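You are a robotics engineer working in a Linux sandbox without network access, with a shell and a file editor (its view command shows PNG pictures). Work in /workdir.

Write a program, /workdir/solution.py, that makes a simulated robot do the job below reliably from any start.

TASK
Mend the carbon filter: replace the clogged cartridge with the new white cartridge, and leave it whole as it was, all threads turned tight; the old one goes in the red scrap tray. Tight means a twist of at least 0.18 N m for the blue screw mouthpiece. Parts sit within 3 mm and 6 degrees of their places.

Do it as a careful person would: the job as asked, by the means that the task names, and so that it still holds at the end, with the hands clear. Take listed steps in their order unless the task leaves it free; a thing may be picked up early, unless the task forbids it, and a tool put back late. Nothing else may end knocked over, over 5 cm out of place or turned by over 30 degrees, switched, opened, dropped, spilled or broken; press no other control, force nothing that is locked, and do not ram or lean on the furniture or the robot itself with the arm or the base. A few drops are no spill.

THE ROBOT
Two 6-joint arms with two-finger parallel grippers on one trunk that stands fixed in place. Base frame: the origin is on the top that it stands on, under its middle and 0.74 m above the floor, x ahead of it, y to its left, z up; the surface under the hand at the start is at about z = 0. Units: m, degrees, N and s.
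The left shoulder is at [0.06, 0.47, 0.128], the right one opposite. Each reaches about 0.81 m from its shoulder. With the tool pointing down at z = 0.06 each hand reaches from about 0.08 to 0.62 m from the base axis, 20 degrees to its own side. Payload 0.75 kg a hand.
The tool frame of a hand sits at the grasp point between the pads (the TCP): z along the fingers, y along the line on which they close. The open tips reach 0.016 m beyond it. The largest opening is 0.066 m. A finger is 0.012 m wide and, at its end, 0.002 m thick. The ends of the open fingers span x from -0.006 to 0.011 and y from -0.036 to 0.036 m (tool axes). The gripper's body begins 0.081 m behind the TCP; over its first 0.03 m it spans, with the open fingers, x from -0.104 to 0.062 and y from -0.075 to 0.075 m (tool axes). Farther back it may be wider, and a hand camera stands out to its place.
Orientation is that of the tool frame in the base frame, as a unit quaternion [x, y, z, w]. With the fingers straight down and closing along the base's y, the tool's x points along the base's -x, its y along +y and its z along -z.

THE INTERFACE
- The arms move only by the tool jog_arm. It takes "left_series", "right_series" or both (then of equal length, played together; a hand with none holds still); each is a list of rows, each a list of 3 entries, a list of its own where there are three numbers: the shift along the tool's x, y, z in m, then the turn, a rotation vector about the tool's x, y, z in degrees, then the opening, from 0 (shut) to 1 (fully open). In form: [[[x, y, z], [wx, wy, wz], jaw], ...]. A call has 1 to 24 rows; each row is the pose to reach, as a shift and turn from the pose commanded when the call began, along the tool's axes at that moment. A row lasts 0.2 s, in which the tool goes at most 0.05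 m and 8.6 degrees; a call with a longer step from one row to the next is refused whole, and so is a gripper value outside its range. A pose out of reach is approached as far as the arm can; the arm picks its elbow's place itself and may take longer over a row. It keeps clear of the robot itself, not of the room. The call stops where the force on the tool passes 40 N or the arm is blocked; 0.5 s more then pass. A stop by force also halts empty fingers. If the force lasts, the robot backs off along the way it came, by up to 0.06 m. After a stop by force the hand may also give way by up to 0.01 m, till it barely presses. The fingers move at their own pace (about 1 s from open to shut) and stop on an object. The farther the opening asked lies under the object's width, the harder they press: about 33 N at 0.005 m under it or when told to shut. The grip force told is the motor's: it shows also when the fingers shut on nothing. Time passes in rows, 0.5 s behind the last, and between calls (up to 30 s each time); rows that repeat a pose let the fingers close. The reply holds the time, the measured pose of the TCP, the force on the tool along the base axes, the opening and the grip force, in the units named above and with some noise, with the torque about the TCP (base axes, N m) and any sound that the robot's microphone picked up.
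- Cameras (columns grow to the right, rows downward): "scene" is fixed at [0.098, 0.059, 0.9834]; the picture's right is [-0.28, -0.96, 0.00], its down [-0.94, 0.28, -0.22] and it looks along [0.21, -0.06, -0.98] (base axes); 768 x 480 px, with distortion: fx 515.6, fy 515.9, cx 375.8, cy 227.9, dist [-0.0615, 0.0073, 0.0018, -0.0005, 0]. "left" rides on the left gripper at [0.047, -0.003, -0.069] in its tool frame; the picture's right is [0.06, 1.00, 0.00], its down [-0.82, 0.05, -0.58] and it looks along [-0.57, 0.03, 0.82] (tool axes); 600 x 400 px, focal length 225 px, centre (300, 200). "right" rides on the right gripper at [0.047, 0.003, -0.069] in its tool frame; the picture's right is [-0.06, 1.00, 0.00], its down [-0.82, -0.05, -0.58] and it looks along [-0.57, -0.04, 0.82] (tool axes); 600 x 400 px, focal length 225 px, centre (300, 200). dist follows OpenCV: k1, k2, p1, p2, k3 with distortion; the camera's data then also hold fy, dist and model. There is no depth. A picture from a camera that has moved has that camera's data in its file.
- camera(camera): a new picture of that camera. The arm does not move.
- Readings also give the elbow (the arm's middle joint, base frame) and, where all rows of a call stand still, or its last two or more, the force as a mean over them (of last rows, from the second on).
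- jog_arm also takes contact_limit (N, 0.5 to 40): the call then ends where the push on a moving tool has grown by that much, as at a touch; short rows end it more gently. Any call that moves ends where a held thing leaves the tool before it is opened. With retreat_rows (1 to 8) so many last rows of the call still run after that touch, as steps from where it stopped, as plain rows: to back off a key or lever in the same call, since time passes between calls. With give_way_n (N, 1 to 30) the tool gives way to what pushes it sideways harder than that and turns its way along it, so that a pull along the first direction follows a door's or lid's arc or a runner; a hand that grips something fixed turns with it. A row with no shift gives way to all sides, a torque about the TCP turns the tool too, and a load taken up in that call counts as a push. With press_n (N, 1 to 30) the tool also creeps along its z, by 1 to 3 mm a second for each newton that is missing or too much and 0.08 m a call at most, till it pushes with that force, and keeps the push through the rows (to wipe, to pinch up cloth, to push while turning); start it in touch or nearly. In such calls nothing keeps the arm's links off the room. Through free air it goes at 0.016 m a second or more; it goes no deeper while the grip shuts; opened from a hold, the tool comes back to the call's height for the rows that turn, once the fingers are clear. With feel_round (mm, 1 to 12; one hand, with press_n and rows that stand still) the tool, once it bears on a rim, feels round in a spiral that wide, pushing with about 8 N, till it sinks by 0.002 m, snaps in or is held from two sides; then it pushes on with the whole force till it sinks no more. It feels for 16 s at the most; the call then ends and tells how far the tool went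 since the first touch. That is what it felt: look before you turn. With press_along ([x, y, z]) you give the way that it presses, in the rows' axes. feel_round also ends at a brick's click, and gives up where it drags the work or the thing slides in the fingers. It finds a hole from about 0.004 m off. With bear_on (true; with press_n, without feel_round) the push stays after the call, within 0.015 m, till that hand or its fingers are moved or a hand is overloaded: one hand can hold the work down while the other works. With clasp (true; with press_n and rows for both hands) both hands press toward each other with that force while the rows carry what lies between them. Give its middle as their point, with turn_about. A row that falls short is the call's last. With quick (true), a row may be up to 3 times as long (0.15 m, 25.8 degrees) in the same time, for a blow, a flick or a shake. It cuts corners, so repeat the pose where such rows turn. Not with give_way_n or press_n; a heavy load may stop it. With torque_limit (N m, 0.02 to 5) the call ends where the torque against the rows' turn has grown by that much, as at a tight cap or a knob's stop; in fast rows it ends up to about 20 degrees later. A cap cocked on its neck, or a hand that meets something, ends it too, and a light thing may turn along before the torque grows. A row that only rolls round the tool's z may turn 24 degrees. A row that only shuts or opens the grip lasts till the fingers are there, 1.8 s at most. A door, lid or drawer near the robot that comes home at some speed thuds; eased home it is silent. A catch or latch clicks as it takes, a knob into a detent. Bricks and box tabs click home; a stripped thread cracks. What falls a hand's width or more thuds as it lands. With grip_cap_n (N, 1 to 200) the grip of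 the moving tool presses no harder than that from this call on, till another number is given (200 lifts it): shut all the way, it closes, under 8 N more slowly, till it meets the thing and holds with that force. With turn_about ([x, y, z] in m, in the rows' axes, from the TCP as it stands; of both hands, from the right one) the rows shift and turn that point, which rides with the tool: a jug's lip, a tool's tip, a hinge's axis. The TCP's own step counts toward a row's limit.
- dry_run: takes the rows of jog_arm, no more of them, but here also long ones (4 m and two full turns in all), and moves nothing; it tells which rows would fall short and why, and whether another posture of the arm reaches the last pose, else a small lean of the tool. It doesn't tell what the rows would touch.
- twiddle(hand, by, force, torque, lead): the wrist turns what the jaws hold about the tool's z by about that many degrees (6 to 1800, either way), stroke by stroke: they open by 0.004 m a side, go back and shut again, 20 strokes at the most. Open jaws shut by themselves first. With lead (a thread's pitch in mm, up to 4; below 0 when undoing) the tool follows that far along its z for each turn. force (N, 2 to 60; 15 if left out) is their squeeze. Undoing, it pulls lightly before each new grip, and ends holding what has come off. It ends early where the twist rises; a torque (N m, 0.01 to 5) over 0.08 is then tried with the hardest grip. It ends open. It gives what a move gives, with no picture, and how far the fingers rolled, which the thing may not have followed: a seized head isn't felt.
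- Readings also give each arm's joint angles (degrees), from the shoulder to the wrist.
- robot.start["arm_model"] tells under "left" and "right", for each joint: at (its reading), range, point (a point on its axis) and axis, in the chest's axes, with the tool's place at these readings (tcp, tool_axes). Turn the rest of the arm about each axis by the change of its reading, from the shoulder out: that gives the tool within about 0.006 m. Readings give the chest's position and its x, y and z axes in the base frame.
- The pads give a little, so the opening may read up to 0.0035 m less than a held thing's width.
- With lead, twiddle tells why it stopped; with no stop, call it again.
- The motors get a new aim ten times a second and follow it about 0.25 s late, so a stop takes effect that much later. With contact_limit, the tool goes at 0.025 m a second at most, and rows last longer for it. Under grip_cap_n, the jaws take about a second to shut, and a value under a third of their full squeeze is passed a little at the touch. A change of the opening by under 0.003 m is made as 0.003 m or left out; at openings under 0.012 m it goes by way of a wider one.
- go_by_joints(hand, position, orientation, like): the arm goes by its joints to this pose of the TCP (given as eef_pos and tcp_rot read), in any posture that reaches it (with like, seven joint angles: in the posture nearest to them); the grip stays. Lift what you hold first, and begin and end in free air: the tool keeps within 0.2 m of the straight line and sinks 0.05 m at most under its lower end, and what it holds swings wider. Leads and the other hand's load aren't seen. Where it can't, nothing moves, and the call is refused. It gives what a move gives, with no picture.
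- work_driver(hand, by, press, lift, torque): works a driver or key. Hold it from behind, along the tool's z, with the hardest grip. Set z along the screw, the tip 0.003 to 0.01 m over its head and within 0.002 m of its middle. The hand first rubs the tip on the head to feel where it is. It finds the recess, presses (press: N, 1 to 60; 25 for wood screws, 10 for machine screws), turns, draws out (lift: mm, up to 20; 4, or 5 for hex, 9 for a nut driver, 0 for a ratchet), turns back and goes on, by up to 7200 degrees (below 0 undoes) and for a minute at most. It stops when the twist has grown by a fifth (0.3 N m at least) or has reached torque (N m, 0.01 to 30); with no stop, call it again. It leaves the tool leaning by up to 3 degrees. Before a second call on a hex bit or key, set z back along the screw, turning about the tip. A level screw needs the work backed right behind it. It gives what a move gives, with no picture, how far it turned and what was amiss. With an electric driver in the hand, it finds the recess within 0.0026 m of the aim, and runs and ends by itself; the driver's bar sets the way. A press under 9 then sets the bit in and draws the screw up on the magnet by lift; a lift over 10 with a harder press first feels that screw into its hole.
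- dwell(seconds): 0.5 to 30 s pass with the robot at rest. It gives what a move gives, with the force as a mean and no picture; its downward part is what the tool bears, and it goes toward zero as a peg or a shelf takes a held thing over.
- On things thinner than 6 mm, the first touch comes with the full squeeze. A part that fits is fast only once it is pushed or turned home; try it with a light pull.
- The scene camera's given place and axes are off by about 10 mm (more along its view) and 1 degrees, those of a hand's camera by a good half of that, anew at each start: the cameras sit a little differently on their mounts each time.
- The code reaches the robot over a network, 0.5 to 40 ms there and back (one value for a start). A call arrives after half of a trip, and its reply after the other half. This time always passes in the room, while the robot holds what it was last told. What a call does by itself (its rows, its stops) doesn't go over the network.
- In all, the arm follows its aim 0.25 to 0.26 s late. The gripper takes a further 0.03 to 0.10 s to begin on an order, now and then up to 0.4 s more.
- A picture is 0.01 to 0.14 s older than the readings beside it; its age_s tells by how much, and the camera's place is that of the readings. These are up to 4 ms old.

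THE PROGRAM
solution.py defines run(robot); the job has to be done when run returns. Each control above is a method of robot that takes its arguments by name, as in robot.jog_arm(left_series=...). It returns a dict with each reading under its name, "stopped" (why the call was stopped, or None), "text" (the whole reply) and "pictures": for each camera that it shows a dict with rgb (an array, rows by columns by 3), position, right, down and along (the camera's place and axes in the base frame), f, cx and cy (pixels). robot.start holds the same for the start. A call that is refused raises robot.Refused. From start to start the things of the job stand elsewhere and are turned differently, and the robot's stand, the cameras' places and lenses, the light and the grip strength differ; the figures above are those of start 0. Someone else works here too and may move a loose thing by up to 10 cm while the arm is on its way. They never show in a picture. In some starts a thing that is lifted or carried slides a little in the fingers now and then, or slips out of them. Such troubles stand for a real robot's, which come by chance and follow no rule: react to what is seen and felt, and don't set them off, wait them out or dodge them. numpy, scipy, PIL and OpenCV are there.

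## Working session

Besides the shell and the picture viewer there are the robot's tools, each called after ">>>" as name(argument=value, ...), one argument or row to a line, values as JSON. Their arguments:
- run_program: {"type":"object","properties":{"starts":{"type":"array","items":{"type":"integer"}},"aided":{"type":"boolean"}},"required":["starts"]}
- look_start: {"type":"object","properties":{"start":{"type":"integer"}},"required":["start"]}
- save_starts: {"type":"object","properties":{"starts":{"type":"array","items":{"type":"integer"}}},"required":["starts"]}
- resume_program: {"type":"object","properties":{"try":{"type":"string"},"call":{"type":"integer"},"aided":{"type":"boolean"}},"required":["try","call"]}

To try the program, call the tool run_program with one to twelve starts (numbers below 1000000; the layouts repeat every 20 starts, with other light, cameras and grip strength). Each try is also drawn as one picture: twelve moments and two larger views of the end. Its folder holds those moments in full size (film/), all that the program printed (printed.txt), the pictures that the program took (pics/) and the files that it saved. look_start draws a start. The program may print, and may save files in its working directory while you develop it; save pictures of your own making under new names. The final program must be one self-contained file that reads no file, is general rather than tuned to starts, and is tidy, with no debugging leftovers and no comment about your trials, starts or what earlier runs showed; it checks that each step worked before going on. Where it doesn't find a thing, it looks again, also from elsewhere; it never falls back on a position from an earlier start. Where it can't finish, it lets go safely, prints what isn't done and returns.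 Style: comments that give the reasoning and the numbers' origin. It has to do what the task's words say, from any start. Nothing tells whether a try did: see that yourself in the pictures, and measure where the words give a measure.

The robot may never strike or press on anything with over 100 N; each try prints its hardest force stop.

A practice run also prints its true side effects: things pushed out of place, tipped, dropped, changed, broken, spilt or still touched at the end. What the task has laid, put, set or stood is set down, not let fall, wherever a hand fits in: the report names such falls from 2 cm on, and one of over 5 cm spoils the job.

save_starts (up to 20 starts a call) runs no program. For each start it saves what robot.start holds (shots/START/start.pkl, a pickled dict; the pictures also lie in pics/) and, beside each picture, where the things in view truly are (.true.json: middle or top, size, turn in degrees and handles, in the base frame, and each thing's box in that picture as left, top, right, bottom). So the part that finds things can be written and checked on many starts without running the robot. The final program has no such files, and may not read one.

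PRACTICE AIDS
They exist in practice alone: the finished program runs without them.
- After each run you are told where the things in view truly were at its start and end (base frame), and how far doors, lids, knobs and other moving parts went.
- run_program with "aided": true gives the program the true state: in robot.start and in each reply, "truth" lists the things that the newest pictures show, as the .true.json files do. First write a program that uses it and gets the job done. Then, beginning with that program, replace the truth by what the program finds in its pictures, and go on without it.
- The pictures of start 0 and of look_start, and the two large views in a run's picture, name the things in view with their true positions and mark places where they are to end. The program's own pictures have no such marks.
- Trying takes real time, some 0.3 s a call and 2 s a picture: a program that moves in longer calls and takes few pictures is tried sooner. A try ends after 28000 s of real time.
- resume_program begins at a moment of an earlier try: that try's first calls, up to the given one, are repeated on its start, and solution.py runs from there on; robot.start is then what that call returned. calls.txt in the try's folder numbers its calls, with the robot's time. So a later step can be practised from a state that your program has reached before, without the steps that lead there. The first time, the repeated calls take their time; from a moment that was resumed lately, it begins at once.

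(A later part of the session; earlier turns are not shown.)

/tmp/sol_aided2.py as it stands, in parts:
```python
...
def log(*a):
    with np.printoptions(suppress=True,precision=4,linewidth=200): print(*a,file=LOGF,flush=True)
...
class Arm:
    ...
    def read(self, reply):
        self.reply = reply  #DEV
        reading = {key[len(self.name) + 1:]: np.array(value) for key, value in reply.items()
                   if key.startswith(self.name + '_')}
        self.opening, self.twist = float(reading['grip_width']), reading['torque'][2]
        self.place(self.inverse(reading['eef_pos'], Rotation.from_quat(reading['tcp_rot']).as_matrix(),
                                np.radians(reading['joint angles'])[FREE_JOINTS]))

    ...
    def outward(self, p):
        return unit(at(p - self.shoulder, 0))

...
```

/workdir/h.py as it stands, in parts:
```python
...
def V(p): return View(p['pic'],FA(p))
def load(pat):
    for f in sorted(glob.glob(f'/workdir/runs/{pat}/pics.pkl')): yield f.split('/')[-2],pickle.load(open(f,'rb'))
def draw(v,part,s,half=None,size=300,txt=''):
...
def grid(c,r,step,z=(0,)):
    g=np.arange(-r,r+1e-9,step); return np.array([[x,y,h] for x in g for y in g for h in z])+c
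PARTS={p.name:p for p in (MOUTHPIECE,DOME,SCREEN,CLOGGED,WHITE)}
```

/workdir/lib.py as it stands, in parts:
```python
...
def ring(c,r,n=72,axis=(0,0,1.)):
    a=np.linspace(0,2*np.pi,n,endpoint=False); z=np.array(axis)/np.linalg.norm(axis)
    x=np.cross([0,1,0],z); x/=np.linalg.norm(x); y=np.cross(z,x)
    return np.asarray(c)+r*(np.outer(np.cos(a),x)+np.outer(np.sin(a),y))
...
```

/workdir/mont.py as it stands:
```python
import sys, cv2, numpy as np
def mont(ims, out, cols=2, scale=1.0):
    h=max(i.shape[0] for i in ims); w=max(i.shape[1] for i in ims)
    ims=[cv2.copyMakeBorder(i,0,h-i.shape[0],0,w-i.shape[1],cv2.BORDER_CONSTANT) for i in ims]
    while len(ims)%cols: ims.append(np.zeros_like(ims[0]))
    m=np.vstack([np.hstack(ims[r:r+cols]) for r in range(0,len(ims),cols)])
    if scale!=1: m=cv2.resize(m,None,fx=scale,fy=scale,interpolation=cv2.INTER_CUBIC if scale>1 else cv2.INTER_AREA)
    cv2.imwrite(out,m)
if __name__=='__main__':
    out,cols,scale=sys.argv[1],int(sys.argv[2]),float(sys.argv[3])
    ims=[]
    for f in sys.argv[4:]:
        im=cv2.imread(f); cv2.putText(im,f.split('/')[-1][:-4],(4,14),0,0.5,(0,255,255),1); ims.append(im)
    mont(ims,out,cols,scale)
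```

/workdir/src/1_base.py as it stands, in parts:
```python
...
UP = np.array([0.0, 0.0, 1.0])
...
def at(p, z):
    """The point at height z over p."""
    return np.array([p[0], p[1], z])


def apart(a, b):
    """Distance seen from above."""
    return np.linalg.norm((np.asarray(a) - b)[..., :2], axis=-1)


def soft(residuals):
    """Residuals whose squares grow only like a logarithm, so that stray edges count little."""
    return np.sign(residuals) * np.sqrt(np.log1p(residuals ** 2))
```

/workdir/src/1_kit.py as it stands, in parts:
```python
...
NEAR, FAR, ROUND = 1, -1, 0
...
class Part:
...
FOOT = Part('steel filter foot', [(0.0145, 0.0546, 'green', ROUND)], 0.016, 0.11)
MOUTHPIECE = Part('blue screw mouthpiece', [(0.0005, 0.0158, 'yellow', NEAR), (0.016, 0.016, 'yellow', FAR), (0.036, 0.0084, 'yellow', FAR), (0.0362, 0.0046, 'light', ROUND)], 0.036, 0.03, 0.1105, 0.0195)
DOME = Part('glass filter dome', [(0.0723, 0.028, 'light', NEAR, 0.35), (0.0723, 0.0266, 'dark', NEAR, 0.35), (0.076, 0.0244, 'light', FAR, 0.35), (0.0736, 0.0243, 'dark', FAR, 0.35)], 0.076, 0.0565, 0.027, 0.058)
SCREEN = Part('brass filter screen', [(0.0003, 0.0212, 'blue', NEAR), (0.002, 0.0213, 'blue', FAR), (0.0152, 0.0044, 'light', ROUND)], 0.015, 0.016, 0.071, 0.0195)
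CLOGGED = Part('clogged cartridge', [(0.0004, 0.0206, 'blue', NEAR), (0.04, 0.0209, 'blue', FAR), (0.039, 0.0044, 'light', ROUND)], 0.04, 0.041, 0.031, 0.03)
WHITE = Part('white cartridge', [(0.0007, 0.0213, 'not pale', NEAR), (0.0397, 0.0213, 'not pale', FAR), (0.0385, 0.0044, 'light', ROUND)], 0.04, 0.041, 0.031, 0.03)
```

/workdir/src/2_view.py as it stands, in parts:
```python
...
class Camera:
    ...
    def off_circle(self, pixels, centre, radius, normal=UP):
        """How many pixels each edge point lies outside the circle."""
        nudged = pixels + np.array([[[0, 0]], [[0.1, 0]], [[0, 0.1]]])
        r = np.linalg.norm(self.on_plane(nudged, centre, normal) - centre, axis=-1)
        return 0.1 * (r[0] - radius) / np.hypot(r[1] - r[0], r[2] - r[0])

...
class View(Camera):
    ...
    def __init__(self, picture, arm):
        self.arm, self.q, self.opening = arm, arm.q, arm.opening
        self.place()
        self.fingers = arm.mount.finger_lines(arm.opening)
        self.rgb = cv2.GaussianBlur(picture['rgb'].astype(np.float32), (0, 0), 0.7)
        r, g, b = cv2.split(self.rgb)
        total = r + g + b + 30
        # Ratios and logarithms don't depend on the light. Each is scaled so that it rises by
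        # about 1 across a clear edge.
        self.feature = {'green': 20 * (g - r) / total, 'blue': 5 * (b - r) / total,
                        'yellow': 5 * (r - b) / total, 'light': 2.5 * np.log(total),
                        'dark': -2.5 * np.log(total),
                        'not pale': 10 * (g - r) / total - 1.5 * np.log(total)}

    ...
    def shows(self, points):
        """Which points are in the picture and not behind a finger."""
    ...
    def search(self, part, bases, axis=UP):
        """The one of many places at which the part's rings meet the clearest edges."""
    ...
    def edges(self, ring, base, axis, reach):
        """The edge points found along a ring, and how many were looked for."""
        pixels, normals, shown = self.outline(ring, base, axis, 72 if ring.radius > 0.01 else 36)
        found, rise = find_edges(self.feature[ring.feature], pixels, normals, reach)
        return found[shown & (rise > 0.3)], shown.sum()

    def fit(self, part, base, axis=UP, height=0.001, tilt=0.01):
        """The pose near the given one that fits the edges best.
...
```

View /workdir/v/m.png

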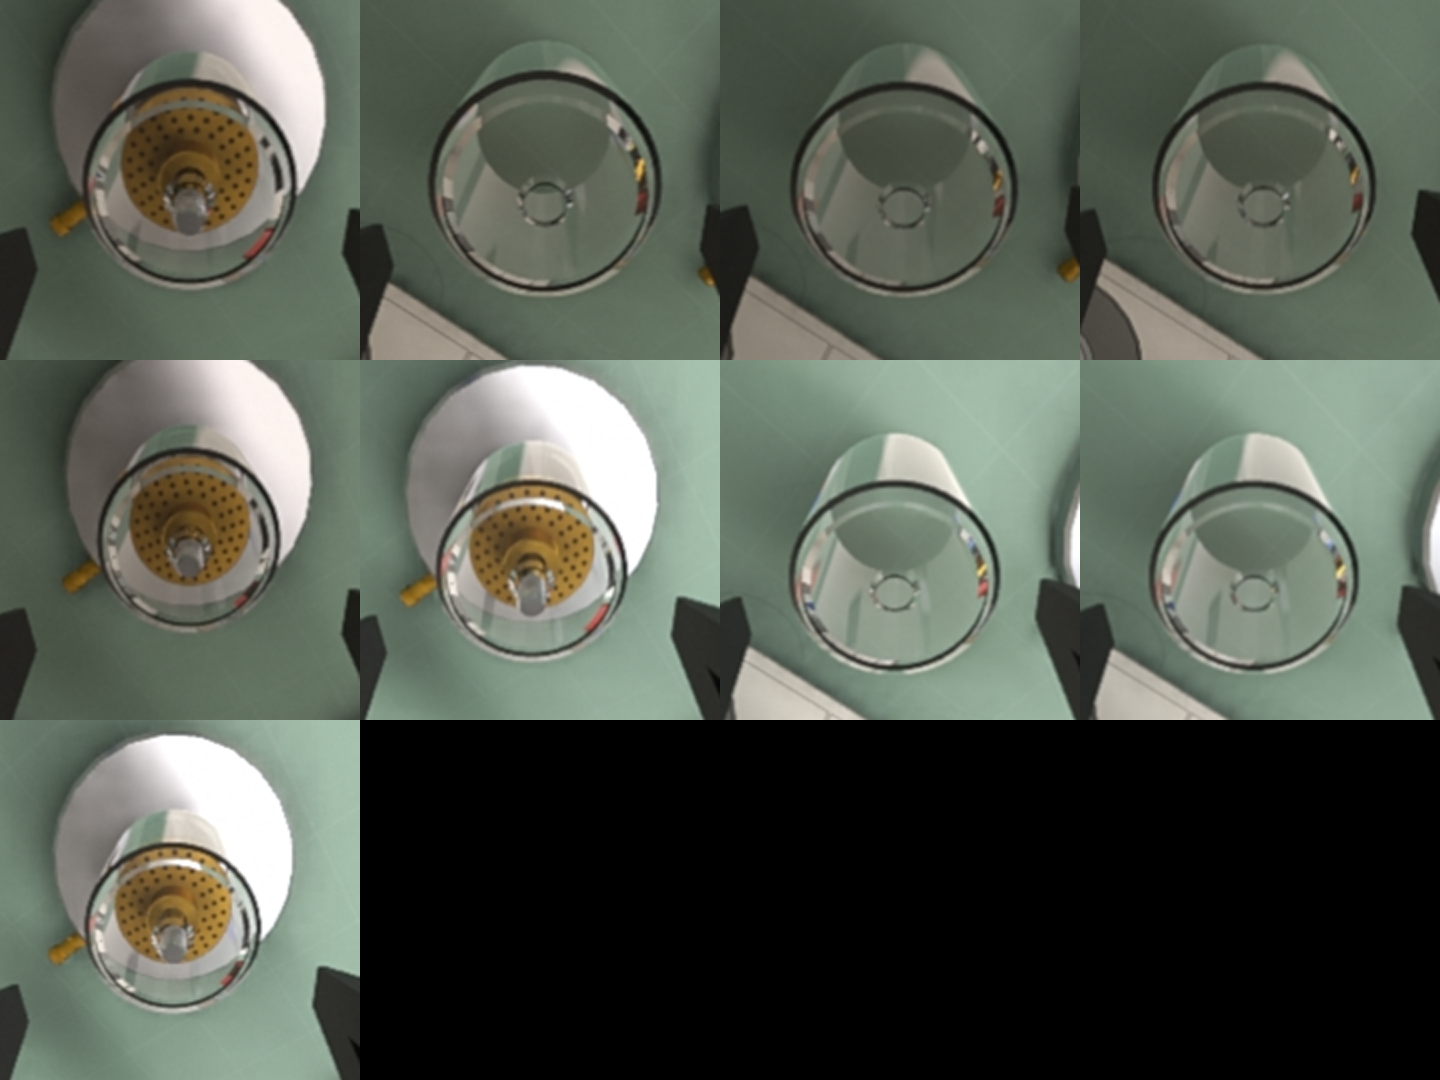

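```bash
cd /workdir && cat > t12.py <<'EOF'
from h import *
import collections
VAR={'W0':WHITE,
'W1':Part('white cartridge',[(0.0007,0.0213,'not pale',NEAR),(0.0397,0.0213,'green',FAR),(0.0385,0.0044,'light',ROUND)],.04,.041,.031,.03),
'W2':Part('white cartridge',[(0.0007,0.0213,'green',NEAR),(0.0397,0.0213,'green',FAR),(0.0385,0.0044,'light',ROUND)],.04,.041,.031,.03),
'S0':SCREEN,
'S1':Part('brass filter screen',[(0.0003,0.0212,'blue',NEAR),(0.002,0.0213,'blue',FAR)],.015,.016,.071,.0195),
}
R=collections.defaultdict(list); ims=[]
for run,P in list(load('019_start2[3468]'))+list(load('019_start3*'))+list(load('016_start[368]'))+list(load('015*')):
  for key,part in VAR.items():
    for i,p in enumerate(P):
        n,_,tag=p['tag'].rpartition(' ')
        if n==part.name and tag in('held','up','over','low','aim'):
            v=V(p); tp,tR=v.tool
            if tag=='held':
                s=v.fit(part,v.search(part,grid(tp-UP*part.grasp,.006,.001,np.arange(-.004,.0041,.001))),height=.003); ref=tR.T@(s.base-tp); a0=tR.T@UP; R[key,tag].append(np.r_[s.quality,ref*1000,0,0]); continue
            a=tR@a0
            s=v.fit(part,tp+tR@ref,a,height=.002,tilt=1)
            R[key,tag].append(np.r_[s.quality,(tR.T@(s.base-tp)-ref)*1000,np.degrees(tR.T@(s.axis-a))[:2]])
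            if tag=='aim' and run in('019_start28','019_start30','019_start31','019_start26') and key in('W2','S1','W1'): ims+=[draw(v,part,s,txt=key,size=300)]
for k,r in sorted(R.items()):
    r=np.array(r); print(k[0],k[1].ljust(5),len(r),'qmin %.2f'%r[:,0].min(),'med',np.median(r,0),'sd',1.48*np.median(np.abs(r-np.median(r,0)),0)[1:])
mont(ims,'v/m.png',6)
EOF
python3 t12.py
```

```text
S0 aim   11 qmin 0.62 med [ 0.77 -0.84  0.03  1.26 -1.02 -0.08] sd [0.33 0.1  0.46 0.62 0.25]
S0 held  24 qmin 0.25 med [ 0.75 -0.78 -0.38 20.06  0.    0.  ] sd [1.79 0.89 2.41 0.   0.  ]
S0 low   12 qmin 0.11 med [ 0.54  1.27  0.14 -1.87  0.02  0.05] sd [1.05 0.44 1.88 0.17 0.18]
S0 over  12 qmin 0.17 med [ 0.4   0.37  0.26 -1.1  -0.29  0.05] sd [0.58 0.43 0.95 0.55 0.18]
S0 up    24 qmin 0.14 med [ 0.72 -0.12  0.1   0.11 -0.18 -0.01] sd [0.17 0.27 0.59 0.46 0.44]
S1 aim   11 qmin 0.86 med [ 0.98 -0.82 -0.    1.53 -0.74  0.01] sd [0.3  0.13 0.49 0.7  0.2 ]
S1 held  24 qmin 0.64 med [ 0.89 -0.3   0.   20.43  0.    0.  ] sd [1.26 0.63 1.71 0.   0.  ]
S1 low   12 qmin 0.83 med [ 0.91  1.62 -0.   -2.17  0.18 -0.21] sd [1.11 0.33 1.04 0.57 0.3 ]
S1 over  12 qmin 0.86 med [ 0.99  0.46 -0.09 -1.07 -0.59  0.15] sd [0.29 0.33 0.6  0.41 0.23]
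S1 up    24 qmin 0.82 med [ 0.98 -0.07  0.04  0.22 -0.44  0.02] sd [0.45 0.15 0.87 1.21 0.2 ]
W0 aim   13 qmin 0.45 med [ 0.69  0.06 -0.05 -0.04 -0.07  0.02] sd [0.08 0.13 0.16 0.29 0.19]
W0 held  19 qmin 0.48 med [ 0.94 -0.3  -0.32 29.77  0.    0.  ] sd [1.34 0.54 0.81 0.   0.  ]
W0 low   6 qmin 0.92 med [ 0.97  0.41  0.1  -0.2  -0.15 -0.11] sd [0.2  0.08 0.06 0.34 0.1 ]
W0 over  6 qmin 0.88 med [ 0.9   0.41  0.12 -0.19 -0.15 -0.15] sd [0.16 0.04 0.07 0.37 0.06]
W0 up    19 qmin 0.70 med [ 0.91  0.26  0.05 -0.17 -0.15 -0.01] sd [0.16 0.16 0.07 0.34 0.22]
W1 aim   13 qmin 0.62 med [ 0.7  -0.01 -0.02  0.27 -0.12  0.03] sd [0.08 0.05 0.24 0.25 0.2 ]
W1 held  19 qmin 0.37 med [ 0.86 -0.35 -0.28 29.75  0.    0.  ] sd [1.35 0.51 0.82 0.   0.  ]
W1 low   6 qmin 0.84 med [ 0.88  0.47  0.14 -0.39 -0.02 -0.13] sd [0.1  0.08 0.11 0.4  0.19]
W1 over  6 qmin 0.80 med [ 0.85  0.46  0.19 -0.38 -0.06 -0.23] sd [0.06 0.07 0.21 0.46 0.15]
W1 up    19 qmin 0.63 med [ 0.84  0.21  0.02 -0.16 -0.1  -0.05] sd [0.11 0.18 0.14 0.32 0.18]
W2 aim   13 qmin 0.60 med [ 0.63 -0.94  0.02  0.93  0.31  0.03] sd [0.41 0.06 0.36 0.19 0.2 ]
W2 held  19 qmin 0.36 med [ 0.85 -0.19 -0.29 29.5   0.    0.  ] sd [1.27 0.49 0.82 0.   0.  ]
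W2 low   6 qmin 0.84 med [ 0.88  0.41  0.13 -0.3  -0.12 -0.14] sd [0.09 0.09 0.13 0.45 0.21]
W2 over  6 qmin 0.80 med [ 0.85  0.34  0.15 -0.29 -0.1  -0.18] sd [0.07 0.08 0.17 0.43 0.19]
W2 up    19 qmin 0.61 med [ 0.84  0.13  0.01 -0.03 -0.2  -0.04] sd [0.08 0.13 0.1  0.28 0.17]
```

View /workdir/v/m.png

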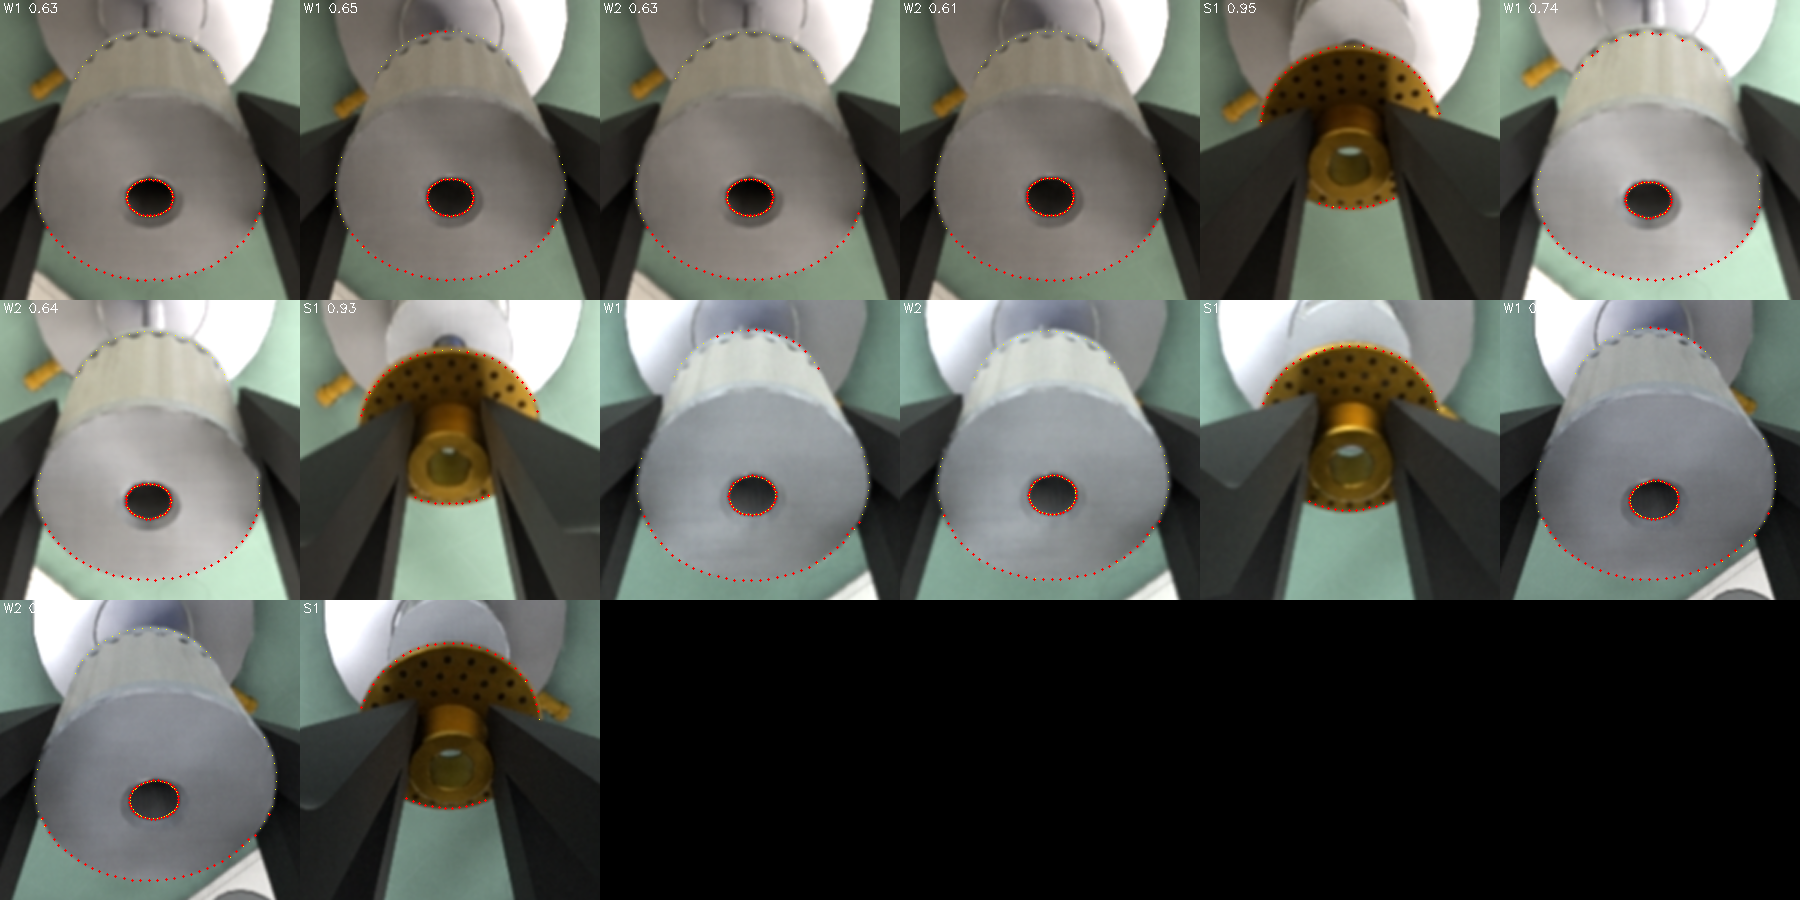

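```bash
cd /workdir && cat t9.py | head -40; python3 - <<'EOF'
s=open('src/2_view.py').read()
s=s.replace("""        self.feature = {'green': 20 * (g - r) / total, 'blue': 5 * (b - r) / total,
                        'yellow': 5 * (r - b) / total, 'light': 2.5 * np.log(total),""","""        level = cv2.GaussianBlur(total, (0, 0), 5)
        self.feature = {'green': 20 * (g - r) / level, 'blue': 5 * (b - r) / level,
                        'yellow': 5 * (r - b) / level, 'light': 2.5 * np.log(total),""")
open('src/2_view.py','w').write(s)
EOF
python3 t12.py | grep -v "^S0\|^W2"
```

```text
from h import *
part=DOME
W=[]
for run,P in list(load('019_start2[3468]'))+list(load('019_start3*'))+list(load('016_start[36]')):
    for p in P:
        n,_,tag=p['tag'].rpartition(' ')
        if n==DOME.name and tag in('hover','around','parked','set','on','done') and n in p['truth']:
            t=p['truth'][n]
            if t['tilt']>0: continue
            v=V(p); f=None
            if t['foot_top_z'][0]>.02:
                f=v.fit(FOOT,v.search(FOOT,grid(at(p['tcp'],.011),.008,.001)))
                if f.quality<.5: print('foot',f.quality); continue
                f=f.base
            W.append((v,p['tcp'],.011 if f is None else .027,tag,f))
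for it in range(4):
    D=[(v,v.fit(part,v.search(part,grid(at(c,z),.008,.001,(-.002,0,.002))),height=.002),z,tag,f) for v,c,z,tag,f in W]
    print(len(D),'q',np.percentile([d[1].quality for d in D],[0,10,50]),'dz',[np.percentile([(d[1].base[2]-d[2])*1000 for d in D if d[3] in T],[10,50,90]).round(1) for T in (('hover','parked','done'),('around','set','on'))])
    for T in (('hover','done'),('around','on')):
        e=np.array([d[0].tool[1].T@at(d[1].base-d[4],0) for d in D if d[4] is not None and d[3] in T])*1000; print('  vs foot',T,e.mean(0),e.std(0))
    if it==3: ims=[draw(d[0],part,d[1],txt=d[3],size=400) for d in sorted(D,key=lambda d:d[1].quality)[::len(D)//8][:8]]; break
    D=[d for d in D if d[1].quality>.45]; D=D[it%2::2]; k=len(part.rings); r0=np.array([[r.z,r.radius] for r in part.rings])
    def res(x):
        R=r0+x[:2*k].reshape(k,2)/1000; out=[x[:2*k]/np.tile([1.,1.],k)]
        for (v,s,z,_,f),y in zip(D,x[2*k:].reshape(-1,3)):
            b=s.base+y/1000; out.append([(b[2]-z)*1000/1.])
            if f is not None: out.append((b-f)[:2]/.0004)
            out+=[soft(v.off_circle(E,b+UP*zr[0],zr[1])/.6)*.4 for E,zr in zip(s.edges,R)]
        return np.concatenate(out)
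    x=least_squares(res,np.zeros(2*k+3*len(D)),max_nfev=12).x; R=r0+x[:2*k].reshape(k,2)/1000; print('   ',(R*1000).round(2).tolist())
    part.rings=[r._replace(z=a,radius=b) for r,(a,b) in zip(part.rings,R)]
mont(ims,'v/m.png',4)
S1 aim   11 qmin 0.95 med [ 0.98 -0.06 -0.01  0.25 -0.69 -0.09] sd [0.12 0.23 0.26 0.29 0.09]
S1 held  24 qmin 0.83 med [ 0.93  0.01 -0.25 19.2   0.    0.  ] sd [0.78 0.56 0.47 0.   0.  ]
S1 low   12 qmin 0.98 med [ 1.    0.06 -0.05 -0.46 -0.51 -0.1 ] sd [0.24 0.14 0.29 0.15 0.1 ]
S1 over  12 qmin 1.00 med [ 1.   -0.1   0.   -0.1  -0.37 -0.07] sd [0.14 0.05 0.2  0.22 0.08]
S1 up    24 qmin 0.91 med [ 1.    0.01  0.02 -0.04 -0.38 -0.07] sd [0.14 0.06 0.17 0.2  0.16]
W0 aim   13 qmin 0.45 med [ 0.69  0.06 -0.05 -0.04 -0.07  0.02] sd [0.08 0.13 0.16 0.29 0.19]
W0 held  19 qmin 0.48 med [ 0.94 -0.3  -0.32 29.77  0.    0.  ] sd [1.34 0.54 0.81 0.   0.  ]
W0 low   6 qmin 0.92 med [ 0.97  0.41  0.1  -0.2  -0.15 -0.11] sd [0.2  0.08 0.06 0.34 0.1 ]
W0 over  6 qmin 0.88 med [ 0.9   0.41  0.12 -0.19 -0.15 -0.15] sd [0.16 0.04 0.07 0.37 0.06]
W0 up    19 qmin 0.70 med [ 0.91  0.26  0.05 -0.17 -0.15 -0.01] sd [0.16 0.16 0.07 0.34 0.22]
W1 aim   13 qmin 0.60 med [ 0.67  0.04 -0.01  0.2  -0.16  0.02] sd [0.07 0.14 0.23 0.18 0.24]
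W1 held  19 qmin 0.36 med [ 0.85 -0.35 -0.28 29.76  0.    0.  ] sd [1.31 0.5  0.87 0.   0.  ]
W1 low   6 qmin 0.84 med [ 0.87  0.46  0.14 -0.35 -0.13 -0.13] sd [0.17 0.06 0.16 0.5  0.19]
W1 over  6 qmin 0.80 med [ 0.84  0.46  0.19 -0.35 -0.15 -0.23] sd [0.11 0.06 0.18 0.54 0.16]
W1 up    19 qmin 0.63 med [ 0.84  0.24  0.01 -0.1  -0.17 -0.06] sd [0.11 0.17 0.11 0.27 0.2 ]
```

```bash
cd /workdir && python3 - <<'EOF'
s=open('src/2_view.py').read()
s=s.replace("'not pale': 10 * (g - r) / total","'not pale': 10 * (g - r) / level")
open('src/2_view.py','w').write(s)
s=open('src/1_kit.py').read()
s=s.replace("(0.0397, 0.0213, 'not pale', FAR)","(0.0397, 0.0213, 'green', FAR)").replace(", (0.0152, 0.0044, 'light', ROUND)]","]")
open('src/1_kit.py','w').write(s)
EOF
cat > t13.py <<'EOF'
from h import *
from scipy.sparse import lil_matrix
RUNS=list(load('019_start2[3468]'))+list(load('019_start3*'))+list(load('016_start[36]'))
# foot radius
rs=[]
for run,P in RUNS:
    for p in P:
        if p['tag'].endswith(('hover','done','aim','around')) and apart(p['tcp'],np.array(p['all']['glass filter dome']['centre']))<1 and apart(p['tcp'],np.array(p['all']['steel filter foot']['centre']))<.03:
            v=V(p); f=v.fit(FOOT,v.search(FOOT,grid(at(p['tcp'],.011),.008,.001)),height=.0001)
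            if f.quality>.5:
                x=least_squares(lambda x:soft(v.off_circle(f.edges[0],at(x,.0255),x[2])*2),np.r_[f.base[:2],.0546],x_scale=.001).x; rs.append((p['tag'].split()[-1],x[2]*1000,f.quality))
for t in ('hover','done','aim','around'): print('foot',t,np.percentile([r[1] for r in rs if r[0]==t],[10,50,90]),np.percentile([r[2] for r in rs if r[0]==t],[0,10,50]))
FOOT.rings=[FOOT.rings[0]._replace(radius=np.median([r[1] for r in rs if r[0] in('hover','done')])/1000)]
for part in (MOUTHPIECE,SCREEN,CLOGGED,WHITE,DOME):
  W=[]
  for run,P in RUNS:
    for p in P:
        n,_,tag=p['tag'].rpartition(' ')
        if n==part.name and tag in('hover','around','parked','set','on','done','held') and n in p['truth']:
            t=p['truth'][n]
            if t['tilt']>0 or abs(t['foot_top_z'][0]-.015)<.002: continue
            v=V(p); f=None; z=.011
            if t['foot_top_z'][0]>.02:
                z=part.seat
                if abs(t['foot_top_z'][0]-z)>.001: continue
                f=v.fit(FOOT,v.search(FOOT,grid(at(p['tcp'],.011),.008,.001)))
                f=f.base if f.quality>.5 and tag in('hover','done') else None
            W.append((v,p['tcp'],z,tag,f))
  print(part.name)
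  for it in range(3):
    D=[(v,v.fit(part,v.search(part,grid(at(c,z),.008,.001,(-.002,0,.002))),height=.002),z,tag,f) for v,c,z,tag,f in W]
    if it!=1:
        e=np.array([d[0].tool[1].T@at(d[1].base-d[4],0) for d in D if d[4] is not None])*1000
        print('  ',len(D),'q',np.percentile([d[1].quality for d in D],[0,10,50]),'dz',[np.percentile([(d[1].base[2]-d[2])*1000 for d in D if d[3] in T],[10,50,90]).round(1) for T in (('hover','parked','done'),('around','set','on','held'))],'vs foot',np.median(e,0)[:2],e.std(0)[:2])
    if it==2: break
    D=[d for d in D if d[1].quality>.45]; D=D[it%2::2][:40]; k=len(part.rings); r0=np.array([[r.z,r.radius] for r in part.rings])
    def res(x):
        R=r0+x[:2*k].reshape(k,2)/1000; out=[x[:2*k]/np.tile([.1,1.],k)]
        for (v,s,z,_,f),y in zip(D,x[2*k:].reshape(-1,3)):
            b=s.base+y/1000; out.append([(b[2]-z)*1000/1.])
            if f is not None: out.append((b-f)[:2]/.0006)
            out+=[soft(v.off_circle(E,b+UP*zr[0],zr[1])/.6)*.4 for E,zr in zip(s.edges,R)]
        return np.concatenate(out)
    x=least_squares(res,np.zeros(2*k+3*len(D)),max_nfev=8).x; R=r0+x[:2*k].reshape(k,2)/1000
    part.rings=[r._replace(z=a,radius=b) for r,(a,b) in zip(part.rings,R)]
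  print('   ',(R*1000).round(2).tolist())
EOF
time python3 t13.py
```

```text
foot hover [54.21 54.37 54.53] [0.54 0.6  0.75]
foot done [54.21 54.35 54.54] [0.6  0.61 0.75]
foot aim [54.14 54.29 54.52] [0.52 0.53 0.59]
foot around [54.23 54.41 54.54] [0.51 0.51 0.6 ]
blue screw mouthpiece
   69 q [0.21 0.81 0.85] dz [array([-0.4,  0.1,  0.6]), array([-0. ,  0.4,  0.8])] vs foot [ 0.33 -0.25] [0.26 0.58]
   69 q [0.19 0.82 0.86] dz [array([-0.8, -0.3,  0.2]), array([-0.3,  0.2,  0.5])] vs foot [ 0.09 -0.25] [0.25 0.6 ]
    [[0.48, 15.91], [15.96, 15.94], [36.05, 8.38], [36.24, 4.67]]
brass filter screen
   77 q [0.   0.86 1.  ] dz [array([-1.3, -0.2,  0.3]), array([-0.2,  0.1,  0.6])] vs foot [-0.04 -0.13] [0.57 0.6 ]
   77 q [0.   0.86 1.  ] dz [array([-1. , -0.1,  0.4]), array([-0.2,  0.2,  0.6])] vs foot [-0.07 -0.13] [0.57 0.61]
    [[0.4, 21.27], [1.94, 21.26]]
clogged cartridge
   44 q [0.28 0.39 0.67] dz [array([-1.3,  0.1,  1.7]), array([-0.4,  0.1,  0.7])] vs foot [0.75 0.27] [0.72 0.34]
   44 q [0.29 0.39 0.68] dz [array([-1.6, -0.4,  1.2]), array([-0.7, -0.1,  0.4])] vs foot [0.6  0.24] [0.7  0.28]
    [[0.46, 20.75], [39.98, 21.0], [38.93, 4.43]]
white cartridge
   62 q [0.   0.28 0.94] dz [array([-1.2,  0.2,  1.4]), array([-1. ,  0.1,  1.1])] vs foot [0.82 0.44] [6.15 1.61]
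   62 q [0.   0.29 0.94] dz [array([-1.5, -0. ,  1.3]), array([-1. , -0.1,  1. ])] vs foot [0.66 0.3 ] [6.21 1.59]
    [[0.75, 21.42], [39.65, 21.42], [38.47, 4.47]]
glass filter dome
   73 q [0.85 0.89 0.94] dz [array([-0.4,  0.3,  0.7]), array([-0.6,  0.2,  0.6])] vs foot [ 0.04 -0.36] [0.49 0.44]
   73 q [0.86 0.89 0.93] dz [array([-0.6,  0. ,  0.5]), array([-0.6,  0.2,  0.5])] vs foot [-0.18 -0.36] [0.48 0.46]
    [[72.29, 28.17], [72.3, 26.71], [76.09, 24.23], [73.59, 24.27]]
real	1m11.795s
user	1m19.927s
sys	0m1.944s
```

```bash
cd /workdir && cat > src/1_kit.py <<'EOF'
# ---------------------------------------------------------------- the kit
# Sizes (m) are those of the parts themselves, measured in close pictures and between the fingers.

BOARD = 0.011  # top of the green work board
TRAY_FLOOR, TRAY_RIM, TRAY_RADIUS = 0.015, 0.029, 0.076
ROD_TIP = 0.116  # the parts are stacked on a rod that stands in the filter's foot
TIGHT_SEAT = 0.103  # bottom of the mouthpiece when it is screwed home

# A circle on a part, z above its bottom, across which a feature of the picture rises outward.
# Of a wall's lower rim only the near side is an outline, of its upper rim only the far side;
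# slope tells how much the surface there faces up.
Ring = namedtuple('Ring', 'z radius feature side slope', defaults=[0])
NEAR, FAR, ROUND = 1, -1, 0
# Where a part was seen: the middle of its bottom, its axis, the share of its rings that was
# found, and the edge points on each.
Sighting = namedtuple('Sighting', 'base axis quality edges')


class Part:
    """A round part. It is held at grasp above its bottom, where it is width wide. The rod
    enters it at hole above its bottom, and on the rod its bottom rests at the height seat."""

    def __init__(self, name, rings, height, width=0, grasp=0, seat=BOARD, hole=0):
        self.name, self.rings = name, [Ring(*ring) for ring in rings]
        self.height, self.width, self.grasp, self.seat, self.hole = height, width, grasp, seat, hole
        self.radius = max(ring.radius for ring in self.rings)
        self.opening = width + 0.018


FOOT = Part('filter foot', [(0.0145, 0.05435, 'green', ROUND)], height=0.016)
MOUTHPIECE = Part('mouthpiece', [(0.0005, 0.0159, 'yellow', NEAR), (0.016, 0.016, 'yellow', FAR),
                                 (0.036, 0.0084, 'yellow', FAR), (0.0362, 0.0047, 'light', ROUND)],
                  height=0.036, width=0.03, grasp=0.0195, seat=0.1105)
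# All that shows of the glass is the dark line of its shoulder, with an edge on either side.
DOME = Part('glass dome', [(0.0723, 0.0281, 'light', NEAR, 0.35), (0.076, 0.0243, 'light', FAR, 0.35),
                           (0.0723, 0.0267, 'dark', NEAR, 0.35), (0.0736, 0.0243, 'dark', FAR, 0.35)],
            height=0.076, width=0.0565, grasp=0.058, seat=0.027, hole=0.0735)
SCREEN = Part('brass screen', [(0.0004, 0.0213, 'blue', NEAR), (0.002, 0.0213, 'blue', FAR)],
              height=0.015, width=0.016, grasp=0.0195, seat=0.071)
CLOGGED = Part('clogged cartridge', [(0.0004, 0.0207, 'blue', NEAR), (0.04, 0.021, 'blue', FAR),
                                     (0.039, 0.0044, 'light', ROUND)],
               height=0.04, width=0.041, grasp=0.03, seat=0.031)
WHITE = Part('white cartridge', [(0.0007, 0.0214, 'not pale', NEAR), (0.0397, 0.0214, 'green', FAR),
                                 (0.0385, 0.0045, 'light', ROUND)],
             height=0.04, width=0.041, grasp=0.03, seat=0.031)


EOF
sed -i "s/^PARTS=.*/PARTS=dict(zip(('blue screw mouthpiece','glass filter dome','brass filter screen','clogged cartridge','white cartridge'),(MOUTHPIECE,DOME,SCREEN,CLOGGED,WHITE)))/" h.py
cat > t14.py <<'EOF'
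from h import *
import collections,time
R=collections.defaultdict(list); ims=[]
for run,P in list(load('019_start2[368]'))+list(load('019_start3*'))+list(load('016_start[36]')):
    for i,p in enumerate(P):
        if p['held'] or not p['tag'].endswith(('hover','done')) or i%2: continue
        v=V(p); foot=np.array(p['all']['steel filter foot']['centre'])-[.011,0,0]
        G=grid(at(p['tcp'],.011),.15,.002); G=G[apart(G,foot)>.07]
        for n,part in PARTS.items():
            t=p['all'].get(n); t0=time.time()
            G1=G[v.shows(G+UP*part.height)]
            if t is not None: G2=G1[apart(G1,np.array(t['centre']))>.03]
            else: G2=G1
            s=v.fit(part,v.search(part,G2),height=.002)
            near=min(p['all'],key=lambda k:apart(p['all'][k].get('centre',[9,9,9]),s.base))
            R[n,'false'].append(s.quality)
            if s.quality>.5: ims.append(draw(v,part,s,txt=n[:7],size=200))
            if t is not None and t['foot_top_z'][0]<.013 and n in p['truth'] and apart(p['tcp'],np.array(t['centre']))<.13 and v.shows(np.array(t['centre'])[None])[0]:
                s=v.fit(part,v.search(part,G1),height=.002); R[n,'true'].append(s.quality*(1 if apart(s.base,np.array(t['centre']))<.02 else -1))
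print(time.time()-t0)
for k,r in sorted(R.items()): print(k,len(r),np.sort(r)[-8:] if k[1]=='false' else np.sort(r)[:14])
if ims: mont(ims[:40],'v/m.png',8)
EOF
time python3 t14.py
```

```text
0.1800680160522461
('blue screw mouthpiece', 'false') 63 [0.29 0.29 0.29 0.3  0.3  0.31 0.31 0.31]
('blue screw mouthpiece', 'true') 13 [-0.18  0.67  0.77  0.81  0.83  0.83  0.85  0.87  0.87  0.88  0.89  0.9   0.92]
('brass filter screen', 'false') 63 [0.25 0.25 0.26 0.26 0.26 0.26 0.31 0.32]
('brass filter screen', 'true') 10 [0.89 1.   1.   1.   1.   1.   1.   1.   1.   1.  ]
('clogged cartridge', 'false') 63 [0.38 0.4  0.4  0.41 0.41 0.44 0.45 0.46]
('clogged cartridge', 'true') 3 [0.98 1.   1.  ]
('glass filter dome', 'false') 63 [0.27 0.28 0.28 0.28 0.31 0.37 0.38 0.4 ]
('glass filter dome', 'true') 14 [0.44 0.98 0.98 0.99 0.99 0.99 0.99 0.99 1.   1.   1.   1.   1.   1.  ]
('white cartridge', 'false') 63 [0.39 0.44 0.45 0.46 0.46 0.87 0.88 0.96]
('white cartridge', 'true') 23 [0.64 0.65 0.68 0.69 0.7  0.72 0.73 0.79 0.92 0.93 0.94 0.94 0.96 0.97]
real	1m14.570s
user	1m13.302s
sys	0m2.990s
```

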